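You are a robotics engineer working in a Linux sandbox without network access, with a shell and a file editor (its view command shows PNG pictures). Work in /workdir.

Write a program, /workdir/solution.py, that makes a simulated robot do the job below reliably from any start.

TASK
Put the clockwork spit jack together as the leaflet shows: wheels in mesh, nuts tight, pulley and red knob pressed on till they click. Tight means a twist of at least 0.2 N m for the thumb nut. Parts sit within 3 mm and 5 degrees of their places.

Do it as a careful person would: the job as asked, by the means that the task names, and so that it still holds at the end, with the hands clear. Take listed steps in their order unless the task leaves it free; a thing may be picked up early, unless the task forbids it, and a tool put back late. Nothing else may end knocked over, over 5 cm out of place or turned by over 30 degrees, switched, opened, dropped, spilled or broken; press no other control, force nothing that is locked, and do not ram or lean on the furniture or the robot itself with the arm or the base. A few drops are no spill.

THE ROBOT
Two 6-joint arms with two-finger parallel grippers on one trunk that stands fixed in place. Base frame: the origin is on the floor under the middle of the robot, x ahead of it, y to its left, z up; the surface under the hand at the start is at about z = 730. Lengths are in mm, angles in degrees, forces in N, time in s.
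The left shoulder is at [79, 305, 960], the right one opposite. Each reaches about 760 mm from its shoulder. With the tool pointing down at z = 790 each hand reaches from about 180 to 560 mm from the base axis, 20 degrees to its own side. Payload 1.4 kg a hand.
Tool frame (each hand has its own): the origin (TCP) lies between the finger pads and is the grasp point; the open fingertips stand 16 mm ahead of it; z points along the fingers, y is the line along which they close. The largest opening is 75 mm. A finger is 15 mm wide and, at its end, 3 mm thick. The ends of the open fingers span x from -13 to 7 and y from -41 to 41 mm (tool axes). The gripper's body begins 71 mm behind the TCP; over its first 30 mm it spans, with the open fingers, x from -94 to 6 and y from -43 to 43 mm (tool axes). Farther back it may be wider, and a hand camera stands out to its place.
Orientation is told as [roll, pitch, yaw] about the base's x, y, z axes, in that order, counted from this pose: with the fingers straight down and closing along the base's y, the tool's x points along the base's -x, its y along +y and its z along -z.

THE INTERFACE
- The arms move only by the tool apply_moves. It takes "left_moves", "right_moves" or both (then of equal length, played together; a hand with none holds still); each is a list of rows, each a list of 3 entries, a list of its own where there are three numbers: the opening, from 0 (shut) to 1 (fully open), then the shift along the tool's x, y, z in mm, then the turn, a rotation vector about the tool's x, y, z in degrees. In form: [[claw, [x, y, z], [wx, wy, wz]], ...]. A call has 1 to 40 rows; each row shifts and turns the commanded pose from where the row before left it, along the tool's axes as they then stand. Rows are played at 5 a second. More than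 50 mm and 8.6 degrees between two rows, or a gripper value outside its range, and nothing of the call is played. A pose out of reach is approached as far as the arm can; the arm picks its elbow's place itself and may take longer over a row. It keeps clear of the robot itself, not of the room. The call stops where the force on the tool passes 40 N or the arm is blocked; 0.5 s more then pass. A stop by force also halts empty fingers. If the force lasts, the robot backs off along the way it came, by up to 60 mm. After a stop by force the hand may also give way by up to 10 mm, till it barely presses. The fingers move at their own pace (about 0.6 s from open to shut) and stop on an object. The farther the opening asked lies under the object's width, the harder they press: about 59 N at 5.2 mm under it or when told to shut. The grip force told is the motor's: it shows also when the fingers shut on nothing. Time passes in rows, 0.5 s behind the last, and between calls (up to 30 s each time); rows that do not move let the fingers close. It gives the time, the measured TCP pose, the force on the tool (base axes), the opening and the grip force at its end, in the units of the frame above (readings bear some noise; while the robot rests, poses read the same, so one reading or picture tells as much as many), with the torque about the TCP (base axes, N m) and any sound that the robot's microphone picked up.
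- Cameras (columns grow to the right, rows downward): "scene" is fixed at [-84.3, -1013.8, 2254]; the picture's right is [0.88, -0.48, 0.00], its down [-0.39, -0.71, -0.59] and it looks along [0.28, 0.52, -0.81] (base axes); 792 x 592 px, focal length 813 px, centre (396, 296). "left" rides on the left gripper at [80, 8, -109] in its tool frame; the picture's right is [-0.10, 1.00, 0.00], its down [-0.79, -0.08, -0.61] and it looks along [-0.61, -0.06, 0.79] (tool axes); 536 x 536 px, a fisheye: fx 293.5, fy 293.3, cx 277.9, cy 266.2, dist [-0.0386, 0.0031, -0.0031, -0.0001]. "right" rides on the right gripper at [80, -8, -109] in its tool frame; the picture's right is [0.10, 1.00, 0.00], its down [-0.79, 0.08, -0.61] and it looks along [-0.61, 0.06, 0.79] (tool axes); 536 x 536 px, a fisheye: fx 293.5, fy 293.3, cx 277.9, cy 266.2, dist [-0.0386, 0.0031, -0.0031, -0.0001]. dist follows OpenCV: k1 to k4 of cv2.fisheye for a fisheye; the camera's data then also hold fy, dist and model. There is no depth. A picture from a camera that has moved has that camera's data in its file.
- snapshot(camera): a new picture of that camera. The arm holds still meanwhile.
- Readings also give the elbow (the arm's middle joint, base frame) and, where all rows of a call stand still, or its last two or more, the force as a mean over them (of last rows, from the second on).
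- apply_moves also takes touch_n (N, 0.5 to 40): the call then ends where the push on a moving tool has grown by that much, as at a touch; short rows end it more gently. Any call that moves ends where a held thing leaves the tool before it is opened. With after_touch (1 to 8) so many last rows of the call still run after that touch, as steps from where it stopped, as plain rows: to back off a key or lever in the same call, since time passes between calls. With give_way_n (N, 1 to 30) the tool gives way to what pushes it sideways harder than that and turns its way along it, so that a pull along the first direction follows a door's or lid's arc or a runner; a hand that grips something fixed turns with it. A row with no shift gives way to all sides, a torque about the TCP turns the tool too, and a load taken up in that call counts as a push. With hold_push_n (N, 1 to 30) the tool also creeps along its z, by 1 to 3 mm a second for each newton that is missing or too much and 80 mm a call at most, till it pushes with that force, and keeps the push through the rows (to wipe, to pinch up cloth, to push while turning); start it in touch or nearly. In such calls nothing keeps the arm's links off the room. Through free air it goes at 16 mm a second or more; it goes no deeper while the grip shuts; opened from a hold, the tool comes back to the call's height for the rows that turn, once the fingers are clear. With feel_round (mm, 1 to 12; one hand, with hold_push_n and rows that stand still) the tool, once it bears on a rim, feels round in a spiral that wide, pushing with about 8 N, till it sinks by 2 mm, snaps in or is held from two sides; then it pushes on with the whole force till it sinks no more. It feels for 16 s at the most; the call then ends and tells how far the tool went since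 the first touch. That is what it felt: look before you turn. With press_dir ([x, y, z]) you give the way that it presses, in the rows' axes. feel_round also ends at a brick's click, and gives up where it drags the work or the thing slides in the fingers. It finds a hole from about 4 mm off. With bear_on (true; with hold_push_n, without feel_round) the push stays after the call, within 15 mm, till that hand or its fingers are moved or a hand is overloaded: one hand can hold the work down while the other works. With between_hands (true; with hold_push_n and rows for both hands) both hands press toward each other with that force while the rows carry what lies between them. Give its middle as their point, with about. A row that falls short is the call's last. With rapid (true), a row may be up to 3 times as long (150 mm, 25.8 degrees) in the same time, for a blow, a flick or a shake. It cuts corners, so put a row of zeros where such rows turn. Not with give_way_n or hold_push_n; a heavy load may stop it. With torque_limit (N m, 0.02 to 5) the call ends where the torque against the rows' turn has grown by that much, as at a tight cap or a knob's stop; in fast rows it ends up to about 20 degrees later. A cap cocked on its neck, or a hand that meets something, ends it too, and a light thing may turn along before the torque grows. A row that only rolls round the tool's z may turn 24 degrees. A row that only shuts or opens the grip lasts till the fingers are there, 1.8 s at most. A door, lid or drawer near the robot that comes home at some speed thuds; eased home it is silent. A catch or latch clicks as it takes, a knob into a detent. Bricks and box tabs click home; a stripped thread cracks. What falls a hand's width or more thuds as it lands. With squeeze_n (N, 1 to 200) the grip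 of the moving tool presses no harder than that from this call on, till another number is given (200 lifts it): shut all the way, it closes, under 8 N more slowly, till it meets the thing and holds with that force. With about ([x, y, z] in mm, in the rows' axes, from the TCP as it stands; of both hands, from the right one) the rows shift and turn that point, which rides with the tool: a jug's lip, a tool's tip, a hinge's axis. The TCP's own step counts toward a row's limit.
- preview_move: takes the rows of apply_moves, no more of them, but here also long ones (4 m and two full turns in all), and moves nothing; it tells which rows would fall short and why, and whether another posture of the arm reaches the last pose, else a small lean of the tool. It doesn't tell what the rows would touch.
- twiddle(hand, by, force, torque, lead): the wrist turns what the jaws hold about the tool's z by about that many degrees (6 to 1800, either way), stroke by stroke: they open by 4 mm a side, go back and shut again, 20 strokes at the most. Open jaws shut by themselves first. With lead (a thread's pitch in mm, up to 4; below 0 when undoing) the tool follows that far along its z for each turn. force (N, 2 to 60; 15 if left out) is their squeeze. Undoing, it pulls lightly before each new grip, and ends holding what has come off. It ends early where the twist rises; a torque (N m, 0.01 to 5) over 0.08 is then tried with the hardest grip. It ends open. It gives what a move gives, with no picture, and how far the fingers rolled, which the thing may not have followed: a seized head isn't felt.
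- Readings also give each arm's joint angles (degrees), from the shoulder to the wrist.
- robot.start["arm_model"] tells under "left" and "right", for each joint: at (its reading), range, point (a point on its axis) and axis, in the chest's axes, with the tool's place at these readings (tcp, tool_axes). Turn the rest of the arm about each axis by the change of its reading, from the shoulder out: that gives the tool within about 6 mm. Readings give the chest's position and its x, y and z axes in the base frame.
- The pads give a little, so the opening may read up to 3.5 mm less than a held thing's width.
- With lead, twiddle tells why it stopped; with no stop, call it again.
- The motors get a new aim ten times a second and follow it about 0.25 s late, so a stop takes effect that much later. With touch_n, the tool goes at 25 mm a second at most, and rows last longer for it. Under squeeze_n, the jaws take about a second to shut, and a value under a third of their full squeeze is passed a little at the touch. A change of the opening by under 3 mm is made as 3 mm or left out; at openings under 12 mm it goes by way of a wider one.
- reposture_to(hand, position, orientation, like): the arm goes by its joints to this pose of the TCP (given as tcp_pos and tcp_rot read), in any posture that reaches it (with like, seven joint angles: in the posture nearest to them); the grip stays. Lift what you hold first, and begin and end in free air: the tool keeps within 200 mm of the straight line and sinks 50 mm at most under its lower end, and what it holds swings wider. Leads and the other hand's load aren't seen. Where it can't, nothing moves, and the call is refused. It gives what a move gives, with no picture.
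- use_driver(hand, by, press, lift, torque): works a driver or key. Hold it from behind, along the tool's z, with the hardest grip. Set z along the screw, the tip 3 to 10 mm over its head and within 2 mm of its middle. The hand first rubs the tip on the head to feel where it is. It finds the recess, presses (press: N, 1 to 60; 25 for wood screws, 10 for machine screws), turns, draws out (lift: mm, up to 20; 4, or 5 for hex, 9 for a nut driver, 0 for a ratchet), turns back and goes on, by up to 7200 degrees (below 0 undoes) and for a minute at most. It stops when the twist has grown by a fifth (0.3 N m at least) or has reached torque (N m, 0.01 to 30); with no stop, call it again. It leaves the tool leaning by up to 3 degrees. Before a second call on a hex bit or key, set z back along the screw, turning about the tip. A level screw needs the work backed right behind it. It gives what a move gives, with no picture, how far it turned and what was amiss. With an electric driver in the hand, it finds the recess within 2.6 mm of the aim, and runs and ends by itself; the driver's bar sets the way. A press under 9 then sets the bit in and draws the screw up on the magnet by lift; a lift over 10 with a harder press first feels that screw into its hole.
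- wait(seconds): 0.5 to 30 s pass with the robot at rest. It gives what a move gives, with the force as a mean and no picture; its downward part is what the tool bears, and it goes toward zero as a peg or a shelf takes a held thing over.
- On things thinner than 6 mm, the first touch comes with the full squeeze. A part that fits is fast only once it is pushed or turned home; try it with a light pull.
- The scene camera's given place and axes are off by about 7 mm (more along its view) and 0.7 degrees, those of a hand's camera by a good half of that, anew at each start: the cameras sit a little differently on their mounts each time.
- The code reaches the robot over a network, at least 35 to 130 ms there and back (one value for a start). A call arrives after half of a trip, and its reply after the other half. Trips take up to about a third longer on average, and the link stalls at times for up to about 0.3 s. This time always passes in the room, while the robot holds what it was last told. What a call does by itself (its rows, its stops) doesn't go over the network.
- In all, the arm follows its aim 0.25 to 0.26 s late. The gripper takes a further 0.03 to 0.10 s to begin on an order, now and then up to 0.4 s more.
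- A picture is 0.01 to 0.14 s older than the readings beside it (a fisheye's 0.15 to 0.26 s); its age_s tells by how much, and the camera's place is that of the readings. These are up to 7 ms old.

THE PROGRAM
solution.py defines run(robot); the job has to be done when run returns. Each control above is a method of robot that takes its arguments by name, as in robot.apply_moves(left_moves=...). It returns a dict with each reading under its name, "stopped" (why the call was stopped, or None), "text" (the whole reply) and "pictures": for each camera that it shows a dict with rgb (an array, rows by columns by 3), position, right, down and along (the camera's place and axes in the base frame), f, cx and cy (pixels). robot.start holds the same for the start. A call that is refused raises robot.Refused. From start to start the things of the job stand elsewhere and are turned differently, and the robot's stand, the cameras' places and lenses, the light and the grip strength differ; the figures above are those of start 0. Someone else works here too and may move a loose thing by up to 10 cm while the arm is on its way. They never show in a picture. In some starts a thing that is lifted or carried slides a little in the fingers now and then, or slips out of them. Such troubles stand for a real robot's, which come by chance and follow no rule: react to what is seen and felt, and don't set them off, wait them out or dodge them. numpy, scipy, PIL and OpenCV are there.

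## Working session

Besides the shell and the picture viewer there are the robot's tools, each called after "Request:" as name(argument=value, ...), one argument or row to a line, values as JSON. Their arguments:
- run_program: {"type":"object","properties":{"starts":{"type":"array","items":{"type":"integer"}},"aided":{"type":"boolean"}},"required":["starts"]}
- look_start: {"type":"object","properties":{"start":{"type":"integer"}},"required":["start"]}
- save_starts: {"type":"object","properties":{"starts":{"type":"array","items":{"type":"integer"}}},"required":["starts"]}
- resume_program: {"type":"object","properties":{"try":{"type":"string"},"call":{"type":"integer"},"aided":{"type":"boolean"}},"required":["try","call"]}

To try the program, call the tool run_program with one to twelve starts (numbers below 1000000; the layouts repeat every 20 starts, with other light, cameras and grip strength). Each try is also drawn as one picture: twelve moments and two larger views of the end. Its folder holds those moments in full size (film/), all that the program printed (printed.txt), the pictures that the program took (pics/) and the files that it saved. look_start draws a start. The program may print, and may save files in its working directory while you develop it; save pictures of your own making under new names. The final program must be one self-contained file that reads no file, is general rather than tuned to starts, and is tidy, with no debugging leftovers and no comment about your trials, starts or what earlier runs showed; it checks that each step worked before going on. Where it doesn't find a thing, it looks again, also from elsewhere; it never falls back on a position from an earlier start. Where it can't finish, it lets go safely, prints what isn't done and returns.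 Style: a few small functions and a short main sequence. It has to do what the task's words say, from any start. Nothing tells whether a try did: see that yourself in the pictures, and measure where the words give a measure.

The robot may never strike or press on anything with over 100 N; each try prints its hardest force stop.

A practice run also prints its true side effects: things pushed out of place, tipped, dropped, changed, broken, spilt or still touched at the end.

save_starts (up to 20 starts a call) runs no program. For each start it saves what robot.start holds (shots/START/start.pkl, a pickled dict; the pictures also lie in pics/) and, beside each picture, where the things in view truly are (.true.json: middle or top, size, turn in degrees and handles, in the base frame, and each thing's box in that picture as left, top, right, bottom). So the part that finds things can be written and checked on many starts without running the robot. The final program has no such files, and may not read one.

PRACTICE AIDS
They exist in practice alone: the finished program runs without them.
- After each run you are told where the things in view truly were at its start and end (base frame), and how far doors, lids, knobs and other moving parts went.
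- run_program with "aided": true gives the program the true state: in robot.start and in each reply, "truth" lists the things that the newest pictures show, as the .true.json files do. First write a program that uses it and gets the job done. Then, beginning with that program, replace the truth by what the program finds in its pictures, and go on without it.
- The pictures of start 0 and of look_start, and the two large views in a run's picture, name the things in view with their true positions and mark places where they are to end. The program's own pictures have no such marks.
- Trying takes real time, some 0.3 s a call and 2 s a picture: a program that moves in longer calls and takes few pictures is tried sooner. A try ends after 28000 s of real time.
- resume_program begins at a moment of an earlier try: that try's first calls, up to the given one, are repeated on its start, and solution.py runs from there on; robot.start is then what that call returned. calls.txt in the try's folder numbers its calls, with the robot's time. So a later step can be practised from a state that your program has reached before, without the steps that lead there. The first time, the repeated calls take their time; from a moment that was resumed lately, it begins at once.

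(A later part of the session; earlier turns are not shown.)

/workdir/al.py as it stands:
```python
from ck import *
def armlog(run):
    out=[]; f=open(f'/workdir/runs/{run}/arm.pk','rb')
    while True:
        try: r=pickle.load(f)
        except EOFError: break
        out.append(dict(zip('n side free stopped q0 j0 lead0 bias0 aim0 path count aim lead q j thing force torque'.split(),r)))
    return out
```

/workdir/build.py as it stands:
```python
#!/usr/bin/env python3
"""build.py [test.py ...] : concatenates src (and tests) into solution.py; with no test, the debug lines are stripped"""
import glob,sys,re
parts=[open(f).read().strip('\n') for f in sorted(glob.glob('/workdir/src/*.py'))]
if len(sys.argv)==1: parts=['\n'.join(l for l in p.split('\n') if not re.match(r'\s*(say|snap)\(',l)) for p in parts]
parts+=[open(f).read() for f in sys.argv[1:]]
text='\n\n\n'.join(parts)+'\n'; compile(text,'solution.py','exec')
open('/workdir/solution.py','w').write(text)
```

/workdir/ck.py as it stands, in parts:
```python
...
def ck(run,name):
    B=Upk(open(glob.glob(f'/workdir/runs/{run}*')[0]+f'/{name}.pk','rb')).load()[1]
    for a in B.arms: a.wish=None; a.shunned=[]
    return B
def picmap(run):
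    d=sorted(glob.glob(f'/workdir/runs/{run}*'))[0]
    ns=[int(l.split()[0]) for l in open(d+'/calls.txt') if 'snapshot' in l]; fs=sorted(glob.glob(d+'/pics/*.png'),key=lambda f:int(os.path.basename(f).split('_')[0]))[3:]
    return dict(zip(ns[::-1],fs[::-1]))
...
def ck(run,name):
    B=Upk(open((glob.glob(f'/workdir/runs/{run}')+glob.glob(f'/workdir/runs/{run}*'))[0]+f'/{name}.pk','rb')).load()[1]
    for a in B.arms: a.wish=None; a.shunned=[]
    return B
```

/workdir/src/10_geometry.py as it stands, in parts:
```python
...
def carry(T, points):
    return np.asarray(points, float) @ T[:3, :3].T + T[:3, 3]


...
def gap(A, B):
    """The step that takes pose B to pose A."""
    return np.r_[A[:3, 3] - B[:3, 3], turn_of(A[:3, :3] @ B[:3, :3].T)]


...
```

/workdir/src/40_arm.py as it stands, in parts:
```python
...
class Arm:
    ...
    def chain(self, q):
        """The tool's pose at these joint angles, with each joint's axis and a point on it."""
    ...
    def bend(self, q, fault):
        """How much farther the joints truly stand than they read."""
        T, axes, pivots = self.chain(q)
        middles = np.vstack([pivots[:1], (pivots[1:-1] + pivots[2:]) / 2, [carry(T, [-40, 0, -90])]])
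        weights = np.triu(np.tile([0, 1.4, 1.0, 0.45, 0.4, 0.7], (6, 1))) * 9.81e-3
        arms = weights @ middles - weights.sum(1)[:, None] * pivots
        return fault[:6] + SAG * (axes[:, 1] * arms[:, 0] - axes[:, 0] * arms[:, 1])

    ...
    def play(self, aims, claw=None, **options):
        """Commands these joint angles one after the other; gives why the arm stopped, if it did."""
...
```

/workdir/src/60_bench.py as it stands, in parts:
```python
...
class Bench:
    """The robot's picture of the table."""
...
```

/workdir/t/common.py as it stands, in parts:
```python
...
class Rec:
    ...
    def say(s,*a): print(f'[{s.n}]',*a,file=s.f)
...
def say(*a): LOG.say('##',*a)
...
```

```bash
cd /workdir && python3 - <<'EOF'
import sys; sys.path.insert(0,'/workdir')
from al import *
np.set_printoptions(precision=0,suppress=True,linewidth=200)
B=ck('040_start14','s13'); a=B.arms[1]
for r in armlog('040_start14'):
    if r['n'] in (1119,1123,1129,1154,1156,1159): 
        T,axes,piv=a.chain(r['q']+a.bend(r['q'],a.fault)); print(r['n'],'piv',piv[2:].round().tolist(),'tcp',T[:3,3],'cam',carry(T,[80,0,-109]),'back',carry(T,[-94,0,-90]),'z',T[:3,2]*100)
im=cv2.imread('runs/040_start14/pics/000_scene.png'); import glob
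f=sorted(glob.glob('runs/040_start14/film/*')); print(f)
m=picmap('040_start14'); p=[cv2.imread(m[n]) for n in (1108,1117,1120)]
cv2.imwrite('v/m.png',np.vstack([np.hstack([im,np.zeros((592,1608-792,3),np.uint8)]),np.hstack(p)]))
EOF
```

```text
1119 piv [[282.0, -466.0, 1019.0], [479.0, -612.0, 960.0], [490.0, -619.0, 877.0], [457.0, -582.0, 858.0]] tcp [ 432. -489.  759.] cam [ 415. -468.  892.] back [ 469. -607.  800.] z [ -8.  43. -90.]
1123 piv [[284.0, -472.0, 994.0], [483.0, -624.0, 964.0], [506.0, -641.0, 885.0], [479.0, -604.0, 858.0]] tcp [ 479. -517.  751.] cam [ 438. -486.  876.] back [ 501. -633.  805.] z [ 12.  37. -92.]
1129 piv [[286.0, -468.0, 998.0], [484.0, -614.0, 944.0], [489.0, -617.0, 860.0], [455.0, -579.0, 846.0]] tcp [ 424. -480.  755.] cam [ 415. -467.  889.] back [ 464. -600.  786.] z [-14.  48. -87.]
1154 piv [[283.0, -466.0, 1016.0], [481.0, -612.0, 960.0], [493.0, -620.0, 877.0], [460.0, -584.0, 858.0]] tcp [ 437. -492.  757.] cam [ 418. -469.  889.] back [ 474. -609.  800.] z [ -7.  41. -91.]
1156 piv [[282.0, -463.0, 1027.0], [482.0, -610.0, 983.0], [497.0, -620.0, 901.0], [465.0, -584.0, 879.0]] tcp [ 445. -495.  775.] cam [ 421. -469.  905.] back [ 481. -611.  822.] z [ -4.  39. -92.]
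1159 piv [[282.0, -461.0, 1031.0], [487.0, -609.0, 1032.0], [517.0, -630.0, 957.0], [491.0, -598.0, 924.0]] tcp [ 492. -526.  807.] cam [ 444. -481.  925.] back [ 517. -633.  876.] z [ 15.  25. -96.]
['runs/040_start14/film/00_0s.png', 'runs/040_start14/film/01_67s.png', 'runs/040_start14/film/02_133s.png', 'runs/040_start14/film/03_230s.png', 'runs/040_start14/film/04_407s.png', 'runs/040_start14/film/05_641s.png', 'runs/040_start14/film/06_991s.png', 'runs/040_start14/film/07_1230s.png', 'runs/040_start14/film/08_1518s.png', 'runs/040_start14/film/09_1870s.png', 'runs/040_start14/film/10_2301s.png', 'runs/040_start14/film/11_2779s.png']
```

View /workdir/v/m.png

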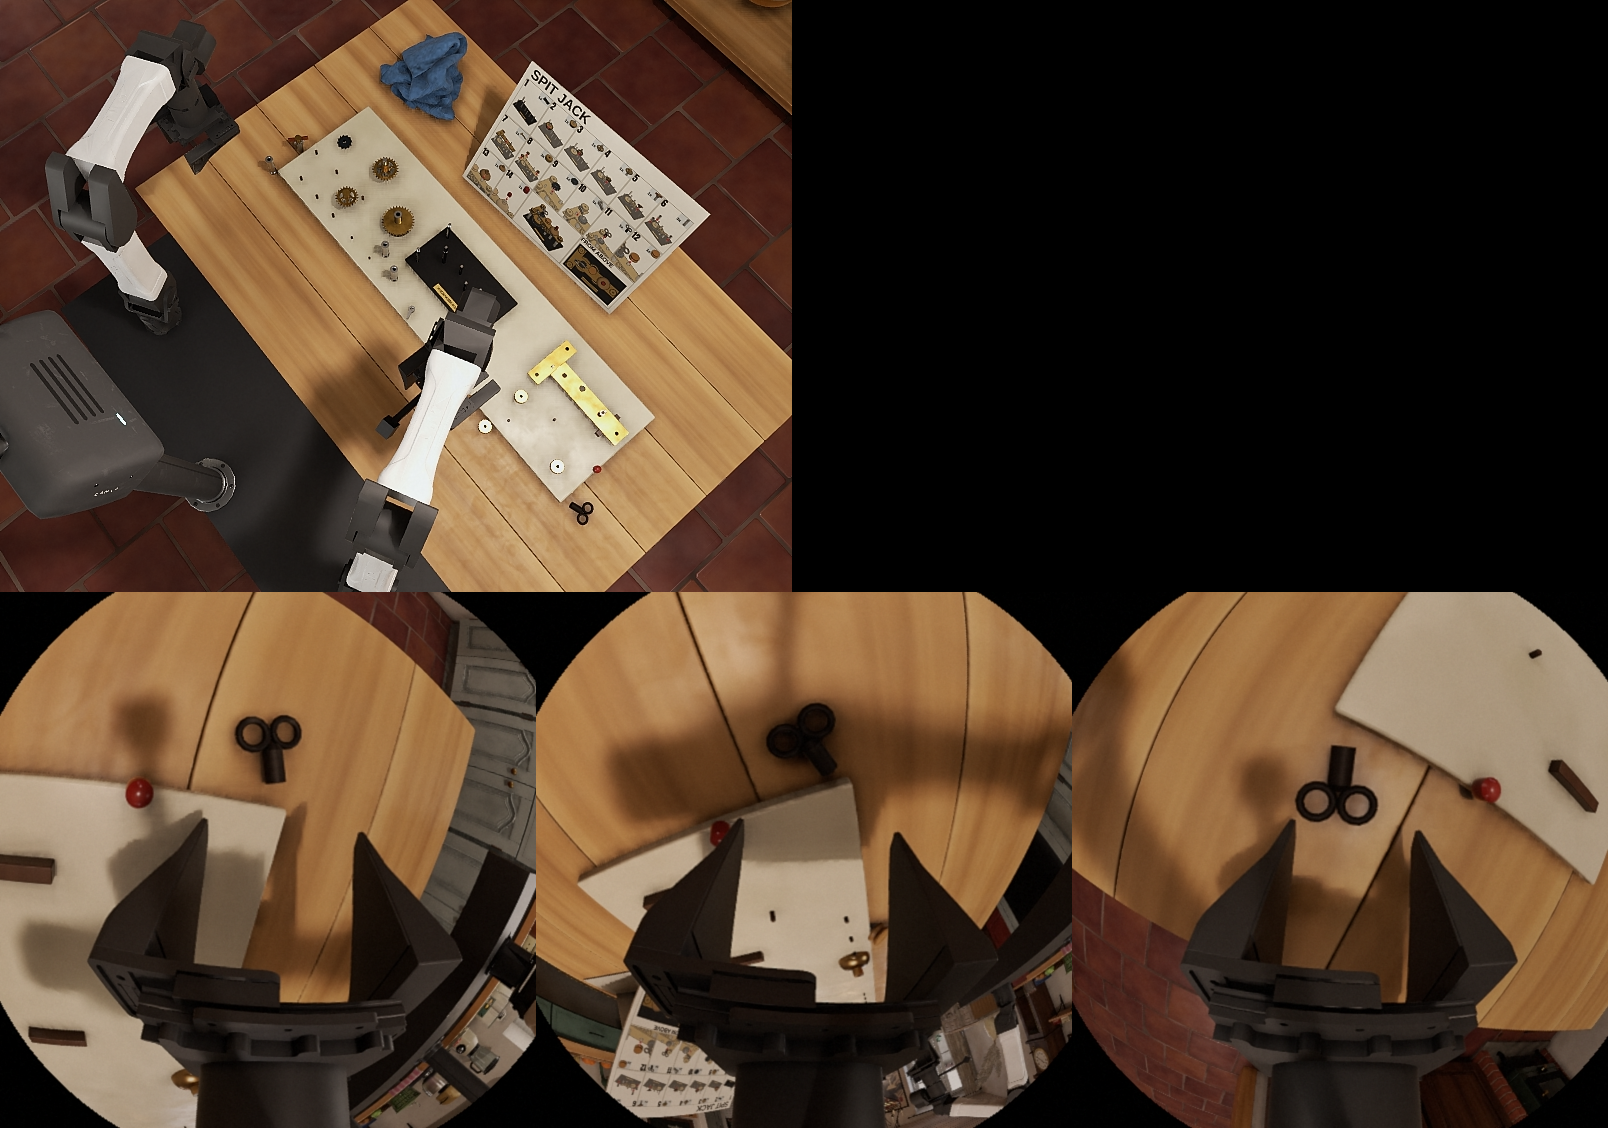

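```bash
cd /workdir && cat > t/x.py <<'EOF'
def run(robot):
    R=Rec(robot); B=Bench(R); a=B.arms[1]
    def to(q,pic=False):
        q=np.array(q,float); n=int(np.abs(q-a.aim).max()/4)+2; a.play(list(np.linspace(a.aim,q,n)[1:])+[q]*3)
        r=R.wait(seconds=0.5); say('want',q,'got',a.q,'raw',r['right_joint angles'],'F',r['right_wrist_force'])
        if pic: R.snapshot(camera='scene')
    to([-34,40,70,70,74,31]); to([-34,40,70,80,74,31]); to([-34,40,70,86,74,31],1); to([-34,40,70,70,74,31])
    to([-34,62,45,70,74,31]); to([-34,62,45,80,74,31]); to([-34,62,45,86,74,31],1); to([-34,62,45,70,74,31])
    to([-34,70,40,70,74,31]); to([-34,70,40,80,74,31]); to([-34,70,40,86,74,31],1); to([-34,70,40,70,74,31])
    to([-34,70,31,70,74,31]); to([-34,70,31,80,74,31]); to([-34,70,31,86,74,31],1); to([-34,70,31,70,74,31])
    to([-34,70,31,70,74,-60]); to([-34,70,31,86,74,-60],1); to([-34,70,31,70,74,-60])
    to([-10,70,31,70,74,31]); to([-10,70,31,86,74,31],1)
EOF
python3 build.py t/common.py t/x.py
```

```text
(no output)
```

Request:
run_program(
  starts=[14],
  aided=true,
)

```text
start 14: the program ran to its end; ended at 73 s after 48 calls; force stops 0; side effects: none; picture: runs/041_start14/film.png
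truly, at the start (base frame, mm): jack frame middle [556.0, 27.0, 790.0], turned -90.0 degrees; spring barrel middle [539.0, 205.0, 769.0], turned -90.0 degrees; large wheel middle [591.0, 310.0, 777.0], turned -24.0 degrees; small wheel middle [488.0, 308.0, 769.0], turned 19.0 degrees; fan fly middle [491.0, 477.0, 758.0], turned -32.0 degrees; steel pillar middle [414.0, 474.0, 758.0], turned 72.0 degrees; steel pillar middle [459.0, 120.0, 770.0], turned 137.0 degrees; steel pillar middle [478.0, 171.0, 770.0], turned -120.0 degrees; brass bridge middle [584.0, -299.0, 776.0], turned -90.0 degrees; ratchet middle [571.0, 425.0, 746.0], turned 56.0 degrees; steel pawl middle [437.0, 43.0, 746.0], turned -155.0 degrees; winding key middle [440.0, -449.0, 736.0], turned 20.0 degrees; bronze bell middle [449.0, -98.0, 757.0], turned 9.0 degrees; thumb nut middle [493.0, -222.0, 749.0], turned -136.0 degrees; thumb nut middle [404.0, -221.0, 737.0], turned -1.0 degrees; thumb nut middle [457.0, -362.0, 749.0], turned -105.0 degrees
truly, at the end (base frame, mm): jack frame middle [556.0, 27.0, 790.0], turned -90.0 degrees; spring barrel middle [539.0, 205.0, 769.0], turned -90.0 degrees; large wheel middle [591.0, 310.0, 777.0], turned -24.0 degrees; small wheel middle [488.0, 308.0, 769.0], turned 19.0 degrees; fan fly middle [491.0, 477.0, 758.0], turned -32.0 degrees; steel pillar middle [414.0, 474.0, 758.0], turned 72.0 degrees; steel pillar middle [459.0, 120.0, 770.0], turned 137.0 degrees; steel pillar middle [478.0, 171.0, 770.0], turned -120.0 degrees; brass bridge middle [584.0, -299.0, 776.0], turned -90.0 degrees; ratchet middle [571.0, 425.0, 746.0], turned 56.0 degrees; steel pawl middle [437.0, 43.0, 746.0], turned -155.0 degrees; winding key middle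 [440.0, -449.0, 736.0], turned 20.0 degrees; bronze bell middle [449.0, -98.0, 757.0], turned 9.0 degrees; thumb nut middle [493.0, -222.0, 749.0], turned -136.0 degrees; thumb nut middle [404.0, -221.0, 737.0], turned -1.0 degrees; thumb nut middle [457.0, -362.0, 749.0], turned -105.0 degrees
```

```bash
cd /workdir && grep -E "##|!! [^s]|!! stopped" runs/041_start14/log.txt | cut -c1-250; ls runs/041_start14/pics
```

```text
[2] ## want [-34.  40.  70.  70.  74.  31.] got [-33.9  39.5  70.2  70.1  74.6  30.7] raw [-33.9, 39.5, 0.0, 70.2, 70.1, 74.6, 30.7] F [-1.0, 0.7, 1.0]
[4] ## want [-34.  40.  70.  80.  74.  31.] got [-33.9  39.5  70.2  79.6  74.7  30.8] raw [-34.0, 39.5, 0.0, 70.2, 79.6, 74.7, 30.8] F [-1.1, 1.0, -0.6]
[6] ## want [-34.  40.  70.  86.  74.  31.] got [-34.   39.5  70.2  83.5  74.5  30.9] raw [-34.0, 39.5, 0.0, 70.2, 83.4, 74.5, 30.9] F [-0.7, 1.3, -0.9]
[9] ## want [-34.  40.  70.  70.  74.  31.] got [-33.9  39.6  70.2  70.4  74.1  30.9] raw [-33.9, 39.6, 0.0, 70.2, 70.4, 74.1, 30.9] F [-2.0, 1.3, -1.0]
[11] ## want [-34.  62.  45.  70.  74.  31.] got [-33.9  61.1  45.4  69.9  74.   31. ] raw [-33.9, 61.1, 0.0, 45.4, 70.0, 74.0, 31.0] F [-3.2, 3.0, -0.4]
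[13] ## want [-34.  62.  45.  80.  74.  31.] got [-33.9  61.8  44.3  79.5  74.2  31.1] raw [-33.9, 61.8, 0.0, 44.3, 79.5, 74.2, 31.1] F [0.6, 0.6, 0.0]
[15] ## want [-34.  62.  45.  86.  74.  31.] got [-33.9  61.8  44.3  79.7  74.3  31.1] raw [-33.9, 61.8, 0.0, 44.3, 79.7, 74.4, 31.1] F [0.6, -0.8, -1.7]
[18] ## want [-34.  62.  45.  70.  74.  31.] got [-33.9  62.   44.8  70.2  74.   31. ] raw [-33.9, 62.0, 0.0, 44.8, 70.2, 74.0, 31.0] F [1.1, -1.2, 0.4]
[20] ## want [-34.  70.  40.  70.  74.  31.] got [-34.   69.   40.4  69.8  74.1  31. ] raw [-34.0, 69.0, 0.0, 40.4, 69.8, 74.1, 31.0] F [-2.4, 1.4, 0.6]
[22] ## want [-34.  70.  40.  80.  74.  31.] got [-33.9  69.4  41.8  78.3  74.3  31.1] raw [-33.9, 69.4, 0.0, 41.8, 78.3, 74.3, 31.1] F [-1.3, 0.8, 0.3]
[24] ## want [-34.  70.  40.  86.  74.  31.] got [-34.   69.4  41.4  78.5  74.4  31.1] raw [-34.0, 69.4, 0.0, 41.4, 78.5, 74.4, 31.1] F [-0.2, -0.6, -0.9]
[27] ## want [-34.  70.  40.  70.  74.  31.] got [-34.   70.   39.5  70.3  74.1  31. ] raw [-34.0, 70.0, 0.0, 39.5, 70.4, 74.1, 31.0] F [1.8, -1.3, -0.4]
[29] ## want [-34.  70.  31.  70.  74.  31.] got [-33.9  69.5  31.3  70.   74.   31. ] raw [-34.0, 69.6, 0.0, 30.4, 70.3, 74.0, 31.0] F [-3.4, 2.1, -0.8]
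[31] ## want [-34.  70.  31.  80.  74.  31.] got [-33.9  69.8  30.5  73.7  74.2  31.1] raw [-33.9, 70.1, 0.0, 29.8, 74.1, 74.2, 31.0] F [-1.3, 0.0, -0.2]
[33] ## want [-34.  70.  31.  86.  74.  31.] got [-33.9  70.4  30.   74.7  74.3  31.1] raw [-33.9, 70.4, 0.0, 30.0, 74.7, 74.3, 31.1] F [0.8, 1.2, -2.2]
[36] ## want [-34.  70.  31.  70.  74.  31.] got [-34.   70.2  29.3  71.2  74.   31. ] raw [-34.0, 70.2, 0.0, 29.3, 71.2, 74.0, 31.0] F [-0.8, 0.4, 0.3]
[38] ## want [-34.  70.  31.  70.  74. -60.] got [-33.9  69.4  31.5  69.9  74.3 -59.5] raw [-33.9, 69.4, 0.0, 31.4, 69.9, 74.3, -59.5] F [-2.9, 2.2, -0.8]
[40] ## want [-34.  70.  31.  86.  74. -60.] got [-33.8  70.1  30.9  75.1  74.5 -59.7] raw [-33.8, 70.1, 0.0, 30.9, 75.1, 74.5, -59.7] F [0.7, -0.6, -1.1]
[43] ## want [-34.  70.  31.  70.  74. -60.] got [-33.9  70.2  31.4  69.8  74.2 -59.9] raw [-33.9, 70.2, 0.0, 31.4, 69.9, 74.2, -59.9] F [-0.9, 0.3, -1.0]
[45] ## want [-10.  70.  31.  70.  74.  31.] got [-10.1  69.6  30.8  70.2  74.1  30.6] raw [-10.1, 69.6, 0.0, 30.8, 70.2, 74.1, 30.6] F [-5.5, 0.2, 0.8]
[47] ## want [-10.  70.  31.  86.  74.  31.] got [-10.1  70.9  29.9  71.4  74.1  30.8] raw [-10.1, 70.9, 0.0, 29.9, 71.4, 74.1, 30.8] F [-4.8, 1.9, -1.7]
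000_left.json
000_left.png
000_right.json
000_right.png
000_scene.json
000_scene.png
009_scene.json
009_scene.png
020_scene.json
020_scene.png
031_scene.json
031_scene.png
042_scene.json
042_scene.png
050_scene.json
050_scene.png
058_scene.json
058_scene.png
```

```bash
cd /workdir && python3 - <<'EOF'
import sys; sys.path.insert(0,'/workdir')
from al import *
np.set_printoptions(precision=1,suppress=True,linewidth=200)
rows=[]
for d in sorted(glob.glob('runs/040_*')+glob.glob('runs/038_*')+glob.glob('runs/034_start1[025]')):
    run=d[5:]; B=ck(run,'s0')
    print(run,[a.fault[:6] for a in B.arms])
    for r in armlog(run):
        a=B.arms[r['side']=='right']
        if r['free'] and not r['stopped'] and not r['thing']: rows.append((run,r['n'],r['aim'],r['q'],a.fault[:6],np.linalg.norm(gap(a.chain(r['aim'])[0],a.chain(r['q'])[0])[:3]),r['count']))
print(len(rows))
A=np.array([r[2] for r in rows]); Q=np.array([r[3] for r in rows]); F=np.array([r[4] for r in rows]); M=np.abs(A-Q); 
print('q3 bins: n, median/90% miss of joints')
for lo in range(10,70,5):
    s=(A[:,2]>=lo)&(A[:,2]<lo+5)
    if s.any(): print(lo,s.sum(),np.median(M[s],0),np.percentile(M[s],90,axis=0),M[s].max(0))
bad=np.flatnonzero((M>[1.2,2.2,2.5,1.8,1.5,1.5]).any(1))
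print(len(bad))
for k in bad[:70]: print(rows[k][0][4:],rows[k][1],'aim',A[k],'miss',A[k]-Q[k],'f4',F[k,3].round(1),round(rows[k][5]))
EOF
```

```text
034_start10 [array([ 1.6, -0. , -0.5, -3.7,  0.8, -0. ]), array([-1.6, -0. , -0. , -0.5,  0. , -0.2])]
034_start12 [array([ 1.5, -0.2, -0. , -2.4,  1. , -0. ]), array([-1.6,  0.5, -0.6,  0.7, -1.3, -4.2])]
034_start15 [array([ 1. ,  0.1, -0.9, -3.7,  0.7,  0.4]), array([-1.1,  0.2, -0.7, -1.7,  0.1,  2.5])]
038_start4 [array([-0.4, -0.2,  0.3, -0.1,  0.2,  1.2]), array([-0.2,  0. , -0.1, -0.4, -1.1,  0.6])]
040_start11 [array([ 0.3, -0. , -0.1, -0.5, -1. , -0.2]), array([-0.3,  0.2, -0.3,  1.3,  1.6,  0.6])]
040_start14 [array([ 1.6,  0. , -0.1, -0.1,  0.3, -0.4]), array([-2.2,  1.1, -0.7,  4.8, -0.9, -0. ])]
040_start16 [array([-3. ,  0.5, -0.5,  1.9, -2.4,  0.2]), array([ 1.8,  0.3, -0.9, -2.9,  0.4,  1.9])]
040_start18 [array([-2.3,  0. ,  0.2,  0.9,  0.9, -5.6]), array([ 2.6,  0.2, -0.9, -3.9,  0.3,  3.4])]
040_start4 [array([-0.4, -0.2,  0.3, -0.2,  0.2,  1.2]), array([-0.2,  0.1, -0.2, -0.3, -1.1,  0.6])]
040_start7 [array([ 0.7,  0.1, -0.2,  0.1, -0.3, -2.1]), array([-0.9,  0.4, -0.3,  2.4,  0.3,  1.5])]
3192
q3 bins: n, median/90% miss of joints
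15 3 [0.2 0.3 0.3 0.6 0.4 0.4] [0.3 0.5 0.7 0.7 0.5 0.7] [0.4 0.6 0.8 0.7 0.5 0.7]
20 3 [0.2 0.8 0.3 0.3 0.3 0.2] [0.3 2.1 3.2 1.9 0.4 0.5] [0.3 2.5 4.  2.3 0.4 0.6]
25 25 [0.2 1.  1.  0.4 0.4 0.4] [0.3 2.3 2.7 1.4 0.6 0.6] [0.3 4.2 4.2 8.4 0.7 0.7]
30 144 [0.2 1.  0.8 0.5 0.5 0.3] [0.4 1.9 2.2 1.4 0.9 0.6] [ 0.9  3.3  5.  14.3  4.1  1.6]
35 104 [0.2 0.8 0.6 0.4 0.4 0.4] [0.4 1.4 1.6 1.1 0.7 0.6] [0.5 2.1 3.1 7.4 0.9 0.8]
40 144 [0.2 0.9 0.5 0.3 0.5 0.4] [0.3 1.5 1.1 0.8 0.7 0.6] [1.1 1.9 2.9 5.2 0.8 0.9]
45 149 [0.2 1.  0.5 0.4 0.5 0.3] [0.4 1.4 1.1 0.8 0.7 0.6] [0.6 1.7 1.7 1.8 1.1 0.8]
50 141 [0.2 0.9 0.4 0.4 0.4 0.4] [0.4 1.5 1.1 0.8 0.6 0.6] [1.3 2.1 2.7 1.5 1.4 1. ]
55 156 [0.2 1.  0.5 0.4 0.4 0.4] [0.5 1.4 1.5 1.1 0.6 0.7] [1.3 2.8 3.3 2.2 0.9 0.9]
60 248 [0.2 0.9 0.4 0.3 0.3 0.4] [0.4 1.3 1.1 0.7 0.6 0.6] [0.6 1.9 1.9 1.3 1.2 0.8]
65 289 [0.2 1.  0.5 0.4 0.3 0.4] [0.4 1.7 1.5 1.  0.6 0.6] [1.3 2.8 2.8 2.2 1.2 1.2]
114
start10 72 aim [ 26.   62.   36.   63.  105.2  84.2] miss [-0.3  1.9 -2.5  1.4  0.4  0.6] f4 -3.7 7
start10 152 aim [ 9.5 72.5 29.2 61.5 88.9  1. ] miss [ 0.2 -2.8  4.2 -2.7 -0.4  0.2] f4 -3.7 8
start10 555 aim [ 67.9  49.2  67.6  62.   89.8 -43.3] miss [ 0.2 -2.1  2.6 -1.5  0.6 -0.6] f4 -0.5 5
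start10 576 aim [-22.4  46.7  85.3  39.   89.7  -3. ] miss [-0.8 -0.1  2.6 -1.8 -0.4 -0. ] f4 -0.5 13
start10 579 aim [-22.5  45.6  87.1  36.3  89.1  -3.3] miss [-0.9 -1.6  2.6 -1.7 -0.3 -0.1] f4 -0.5 8
start10 580 aim [-22.7  45.6  87.6  36.   90.1  -3.1] miss [-1.  -1.6  2.8 -1.9  0.4  0.1] f4 -0.5 10
start10 904 aim [ 40.5  29.9  85.4  67.2  72.9 -38.3] miss [ 0.3 -0.8 -0.2  0.3  0.1 -1.7] f4 -3.7 5
start10 1049 aim [ -8.7  37.8 112.9  20.8  88.   -9.4] miss [-0.3  0.9  2.  -2.9 -0.4  0.1] f4 -0.5 13
start10 1050 aim [ -8.7  37.8 113.3  20.   87.9  -9.2] miss [-0.3  0.9  2.2 -3.5 -0.4  0.3] f4 -0.5 13
start10 1051 aim [ -8.4  37.9 113.6  19.6  87.9  -9. ] miss [-0.2  1.   2.4 -3.7 -0.5  0.4] f4 -0.5 14
start12 506 aim [ 19.9  32.4 113.7  23.7  95.   23.5] miss [-1.2  1.4 -0.4 -1.   0.6 -0.4] f4 0.7 12
start12 639 aim [35.5 33.  86.3 51.8 75.6 -7.6] miss [-1.3 -0.5  0.4 -0.6 -0.3 -0.8] f4 0.7 10
start12 647 aim [ 44.2  42.1  73.5  58.3  83.4 -54.2] miss [-1.5  0.8 -0.2 -0.6  0.9 -0.8] f4 0.7 16
start12 649 aim [40.9 53.9 58.4 72.  88.4 95.5] miss [-1.3  1.1 -0.7  0.3  0.9  0.1] f4 0.7 14
start12 652 aim [ 53.8  75.2  34.   71.7 126.3 -96.7] miss [-0.8  0.8 -2.8  0.6  1.  -0.9] f4 0.7 13
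start12 656 aim [  36.7   68.8   51.7   70.3  138.9 -101.4] miss [-1.3  1.3  0.4 -1.2  1.4 -1. ] f4 0.7 16
start12 658 aim [ 16.2  43.5  68.2  54.3  84.5 -50.7] miss [-1.3 -0.4 -0.5 -0.  -0.   0. ] f4 0.7 12
start12 668 aim [  5.7   4.1 129.5  47.2 110.6  31.6] miss [-1.6 -0.   0.  -0.7  1.2 -0.1] f4 0.7 10
start12 679 aim [ -5.8  35.1  83.3  48.5  81.1 -80.5] miss [-1.2 -0.7 -0.1 -0.4 -0.1  0.1] f4 0.7 11
start12 729 aim [37.7 40.9 85.6 43.9 75.8 -5.2] miss [-1.3 -0.4  0.1 -0.4 -0.3 -1. ] f4 0.7 10
start12 1002 aim [-14.6  62.8  56.9  55.8  82.2 -40. ] miss [-0.2  1.6 -2.6  1.4 -0.3  0.4] f4 -2.4 4
start12 1006 aim [-14.5  63.8  57.4  54.3  83.  -40. ] miss [-0.2  1.7 -2.6  1.5  0.2  0.3] f4 -2.4 4
start12 1032 aim [-10.5  36.9  99.1  33.3  94.8  19.3] miss [-1.5  0.7 -0.9 -0.6  1.  -0.1] f4 0.7 15
start12 1033 aim [-10.8  34.7 100.   33.3  94.9  18.9] miss [-1.3 -0.5 -0.9 -0.1  1.  -0.4] f4 0.7 16
start12 1034 aim [-10.8  36.9  98.8  34.3  95.   19.2] miss [-1.4  1.3 -1.5 -0.1  0.9 -0.3] f4 0.7 14
start12 1035 aim [-10.9  36.9  98.7  33.2  95.   18.8] miss [-1.4  0.8 -0.9 -0.5  0.8 -0.6] f4 0.7 14
start12 1037 aim [-11.   38.2  99.7  31.6  94.4  18.9] miss [-1.4  1.1 -1.5 -0.   0.2 -0.5] f4 0.7 13
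start12 1038 aim [-11.   38.2  99.5  31.2  94.2  19. ] miss [-1.3  0.9 -1.2 -0.4  0.2 -0.3] f4 0.7 12
start12 1065 aim [  1.6  35.7 105.4  33.9  82.3 -55. ] miss [-1.3  1.  -0.  -0.8  0.2 -0.2] f4 0.7 11
start12 1068 aim [  1.4  37.6 104.7  31.5  83.4 -54.8] miss [-1.4  1.3 -0.8 -0.5  0.6 -0.5] f4 0.7 13
start12 1069 aim [  1.2  37.7 104.6  32.5  82.4 -54.8] miss [-1.5  1.2 -0.9 -0.2 -0.1 -0.5] f4 0.7 11
start12 1070 aim [  1.1  37.7 104.5  31.4  83.3 -54.9] miss [-1.5  1.2 -1.  -0.7  0.7 -0.4] f4 0.7 14
start12 1071 aim [  1.   37.7 104.5  31.9  83.4 -54.7] miss [-1.4  1.2 -1.  -0.2  0.7 -0.2] f4 0.7 13
start12 1073 aim [  1.   38.9 104.9  29.3  83.4 -54.2] miss [-1.5  0.8 -1.2 -0.8  0.7  0.1] f4 0.7 15
start12 1074 aim [  1.   38.6 104.8  29.3  83.4 -54.7] miss [-1.4  0.5 -1.3 -0.8  0.8 -0.2] f4 0.7 16
start12 1095 aim [30.6 51.1 72.2 46.5 91.4  4.1] miss [-1.6  1.3 -0.1 -0.6  0.9 -0.7] f4 0.7 19
start12 1098 aim [29.9 52.4 72.1 44.4 91.6  4.1] miss [-1.8  1.6 -1.2  0.1  1.1 -0.3] f4 0.7 20
start12 1099 aim [29.7 52.6 71.9 45.5 91.7  3. ] miss [-1.8  1.4 -1.4  0.5  1.  -0.9] f4 0.7 19
start12 1100 aim [29.6 52.6 71.6 44.9 91.8  4.1] miss [-1.8  1.5 -1.6  0.2  1.1 -0. ] f4 0.7 19
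start12 1101 aim [29.5 52.7 71.5 45.6 91.9  4.1] miss [-1.7  1.5 -1.8  0.8  1.1 -0.1] f4 0.7 18
start12 1123 aim [14.7 40.6 96.7 32.9 92.4  8.2] miss [-1.3  1.2 -0.4 -0.4  0.7 -0.2] f4 0.7 13
start12 1126 aim [14.  42.3 95.8 31.2 92.5  8.1] miss [-1.6  1.2 -0.9 -0.3  0.7 -0. ] f4 0.7 15
start12 1127 aim [13.8 42.3 95.8 30.7 92.5  7.1] miss [-1.6  1.2 -1.1 -0.2  0.8 -0.7] f4 0.7 15
start12 1128 aim [13.7 42.4 95.7 31.8 92.5  8.1] miss [-1.5  1.2 -1.1  0.3  0.9  0.2] f4 0.7 14
start12 1129 aim [13.6 42.4 95.6 30.8 92.6  8.1] miss [-1.6  1.1 -1.1 -0.5  0.9 -0.3] f4 0.7 16
start12 1131 aim [13.6 43.9 96.1 28.8 92.6  7. ] miss [-1.6  1.3 -1.5 -0.3  0.9 -0.7] f4 0.7 16
start12 1132 aim [13.6 43.9 95.9 29.8 92.6  8. ] miss [-1.6  1.3 -1.3 -0.   0.9 -0.1] f4 0.7 15
start12 1133 aim [13.6 44.  95.9 28.7 92.7  7. ] miss [-1.6  1.3 -1.3 -0.7  1.  -0.6] f4 0.7 17
start15 93 aim [ 27.7  68.9  40.7  47.5  75.  -24. ] miss [-0.3  1.3 -2.9  0.5 -0.6 -0.5] f4 -3.7 8
start15 201 aim [-16.9  63.4  53.1  38.1  90.8   3.3] miss [ 0.1  2.  -2.7  1.5 -0.4  0.5] f4 -3.7 7
start15 279 aim [-0.2 74.  29.7 61.1 88.8  0.4] miss [ 0.2  2.4 -2.8  1.2 -0.7  0.3] f4 -3.7 10
start15 282 aim [-1.1 74.3 31.7 58.6 89.   0.1] miss [-0.4  3.3 -4.9  2.4 -0.4  0. ] f4 -3.7 8
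start15 283 aim [-1.2 74.8 31.7 59.2 89.2 -0.2] miss [-0.2  3.3 -5.   2.9 -0.3 -0.1] f4 -3.7 8
start15 284 aim [-0.  74.9 31.7 59.7 89.   0.5] miss [ 0.4  2.2 -3.1  1.7 -0.4  0.1] f4 -3.7 8
start15 557 aim [ 67.3  48.   68.1  64.1  89.  -46.8] miss [ 0.2 -2.2  1.8 -1.2  0.2 -0.3] f4 -1.7 9
start15 563 aim [ 67.2  47.8  68.4  63.9  89.2 -46.8] miss [ 0.  -2.2  1.8 -1.1  0.2 -0.3] f4 -1.7 9
start15 569 aim [ 67.2  47.8  68.5  63.9  89.4 -46.8] miss [ 0.1 -2.3  1.9 -1.2  0.2 -0.2] f4 -1.7 9
start15 584 aim [ 67.1  47.9  68.7  63.7  89.5 -46.7] miss [-0.  -2.5  2.1 -1.1  0.3 -0.3] f4 -1.7 10
start15 589 aim [ 67.1  47.7  69.   63.5  89.5 -46.6] miss [-0.1 -2.3  1.9 -0.8  0.3 -0.7] f4 -1.7 9
start15 594 aim [ 67.1  47.7  69.1  63.4  89.5 -46.8] miss [-0.  -2.6  2.3 -1.1  0.3 -0.5] f4 -1.7 10
start15 599 aim [ 67.   47.6  69.3  63.2  89.5 -46.8] miss [ 0.  -2.8  2.8 -1.4  0.3 -0.6] f4 -1.7 9
start15 600 aim [ 67.1  47.5  69.3  63.   90.4 -46.8] miss [-0.1 -2.5  2.2 -1.1  0.8 -0.3] f4 -1.7 10
start15 601 aim [ 65.9  47.5  69.3  63.8  89.5 -45.7] miss [-0.8 -2.4  1.9 -0.3  0.2  0.2] f4 -1.7 12
start15 606 aim [ 67.   47.5  69.4  63.   89.5 -46.8] miss [ 0.  -2.4  1.9 -0.7  0.3 -0.3] f4 -1.7 10
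start15 612 aim [ 67.   47.6  69.4  62.9  89.5 -46.8] miss [ 0.  -2.6  2.2 -0.8  0.3 -0.3] f4 -1.7 11
start15 613 aim [ 67.   47.5  69.4  63.9  90.2 -45.7] miss [-0.1 -2.6  2.2 -0.5  0.8  0.1] f4 -1.7 11
start15 618 aim [ 67.   47.6  69.5  62.8  90.  -46.8] miss [-0.  -2.4  1.9 -0.7  0.5 -0.4] f4 -1.7 10
start15 644 aim [-10.9  49.2  81.   42.5  90.3  -3.6] miss [-0.7 -0.6  2.7 -1.5 -0.2 -0.1] f4 -1.7 12
start15 777 aim [ 40.4  28.4 105.8  48.3  90.    8.1] miss [ 0.3  0.4 -0.1  0.1  0.4  1.5] f4 -1.7 2
start15 793 aim [-33.9   4.9 109.8  57.3  87.4 -17. ] miss [-1.2 -2.2  2.2 -0.4 -0.4 -0.1] f4 -1.7 10
```

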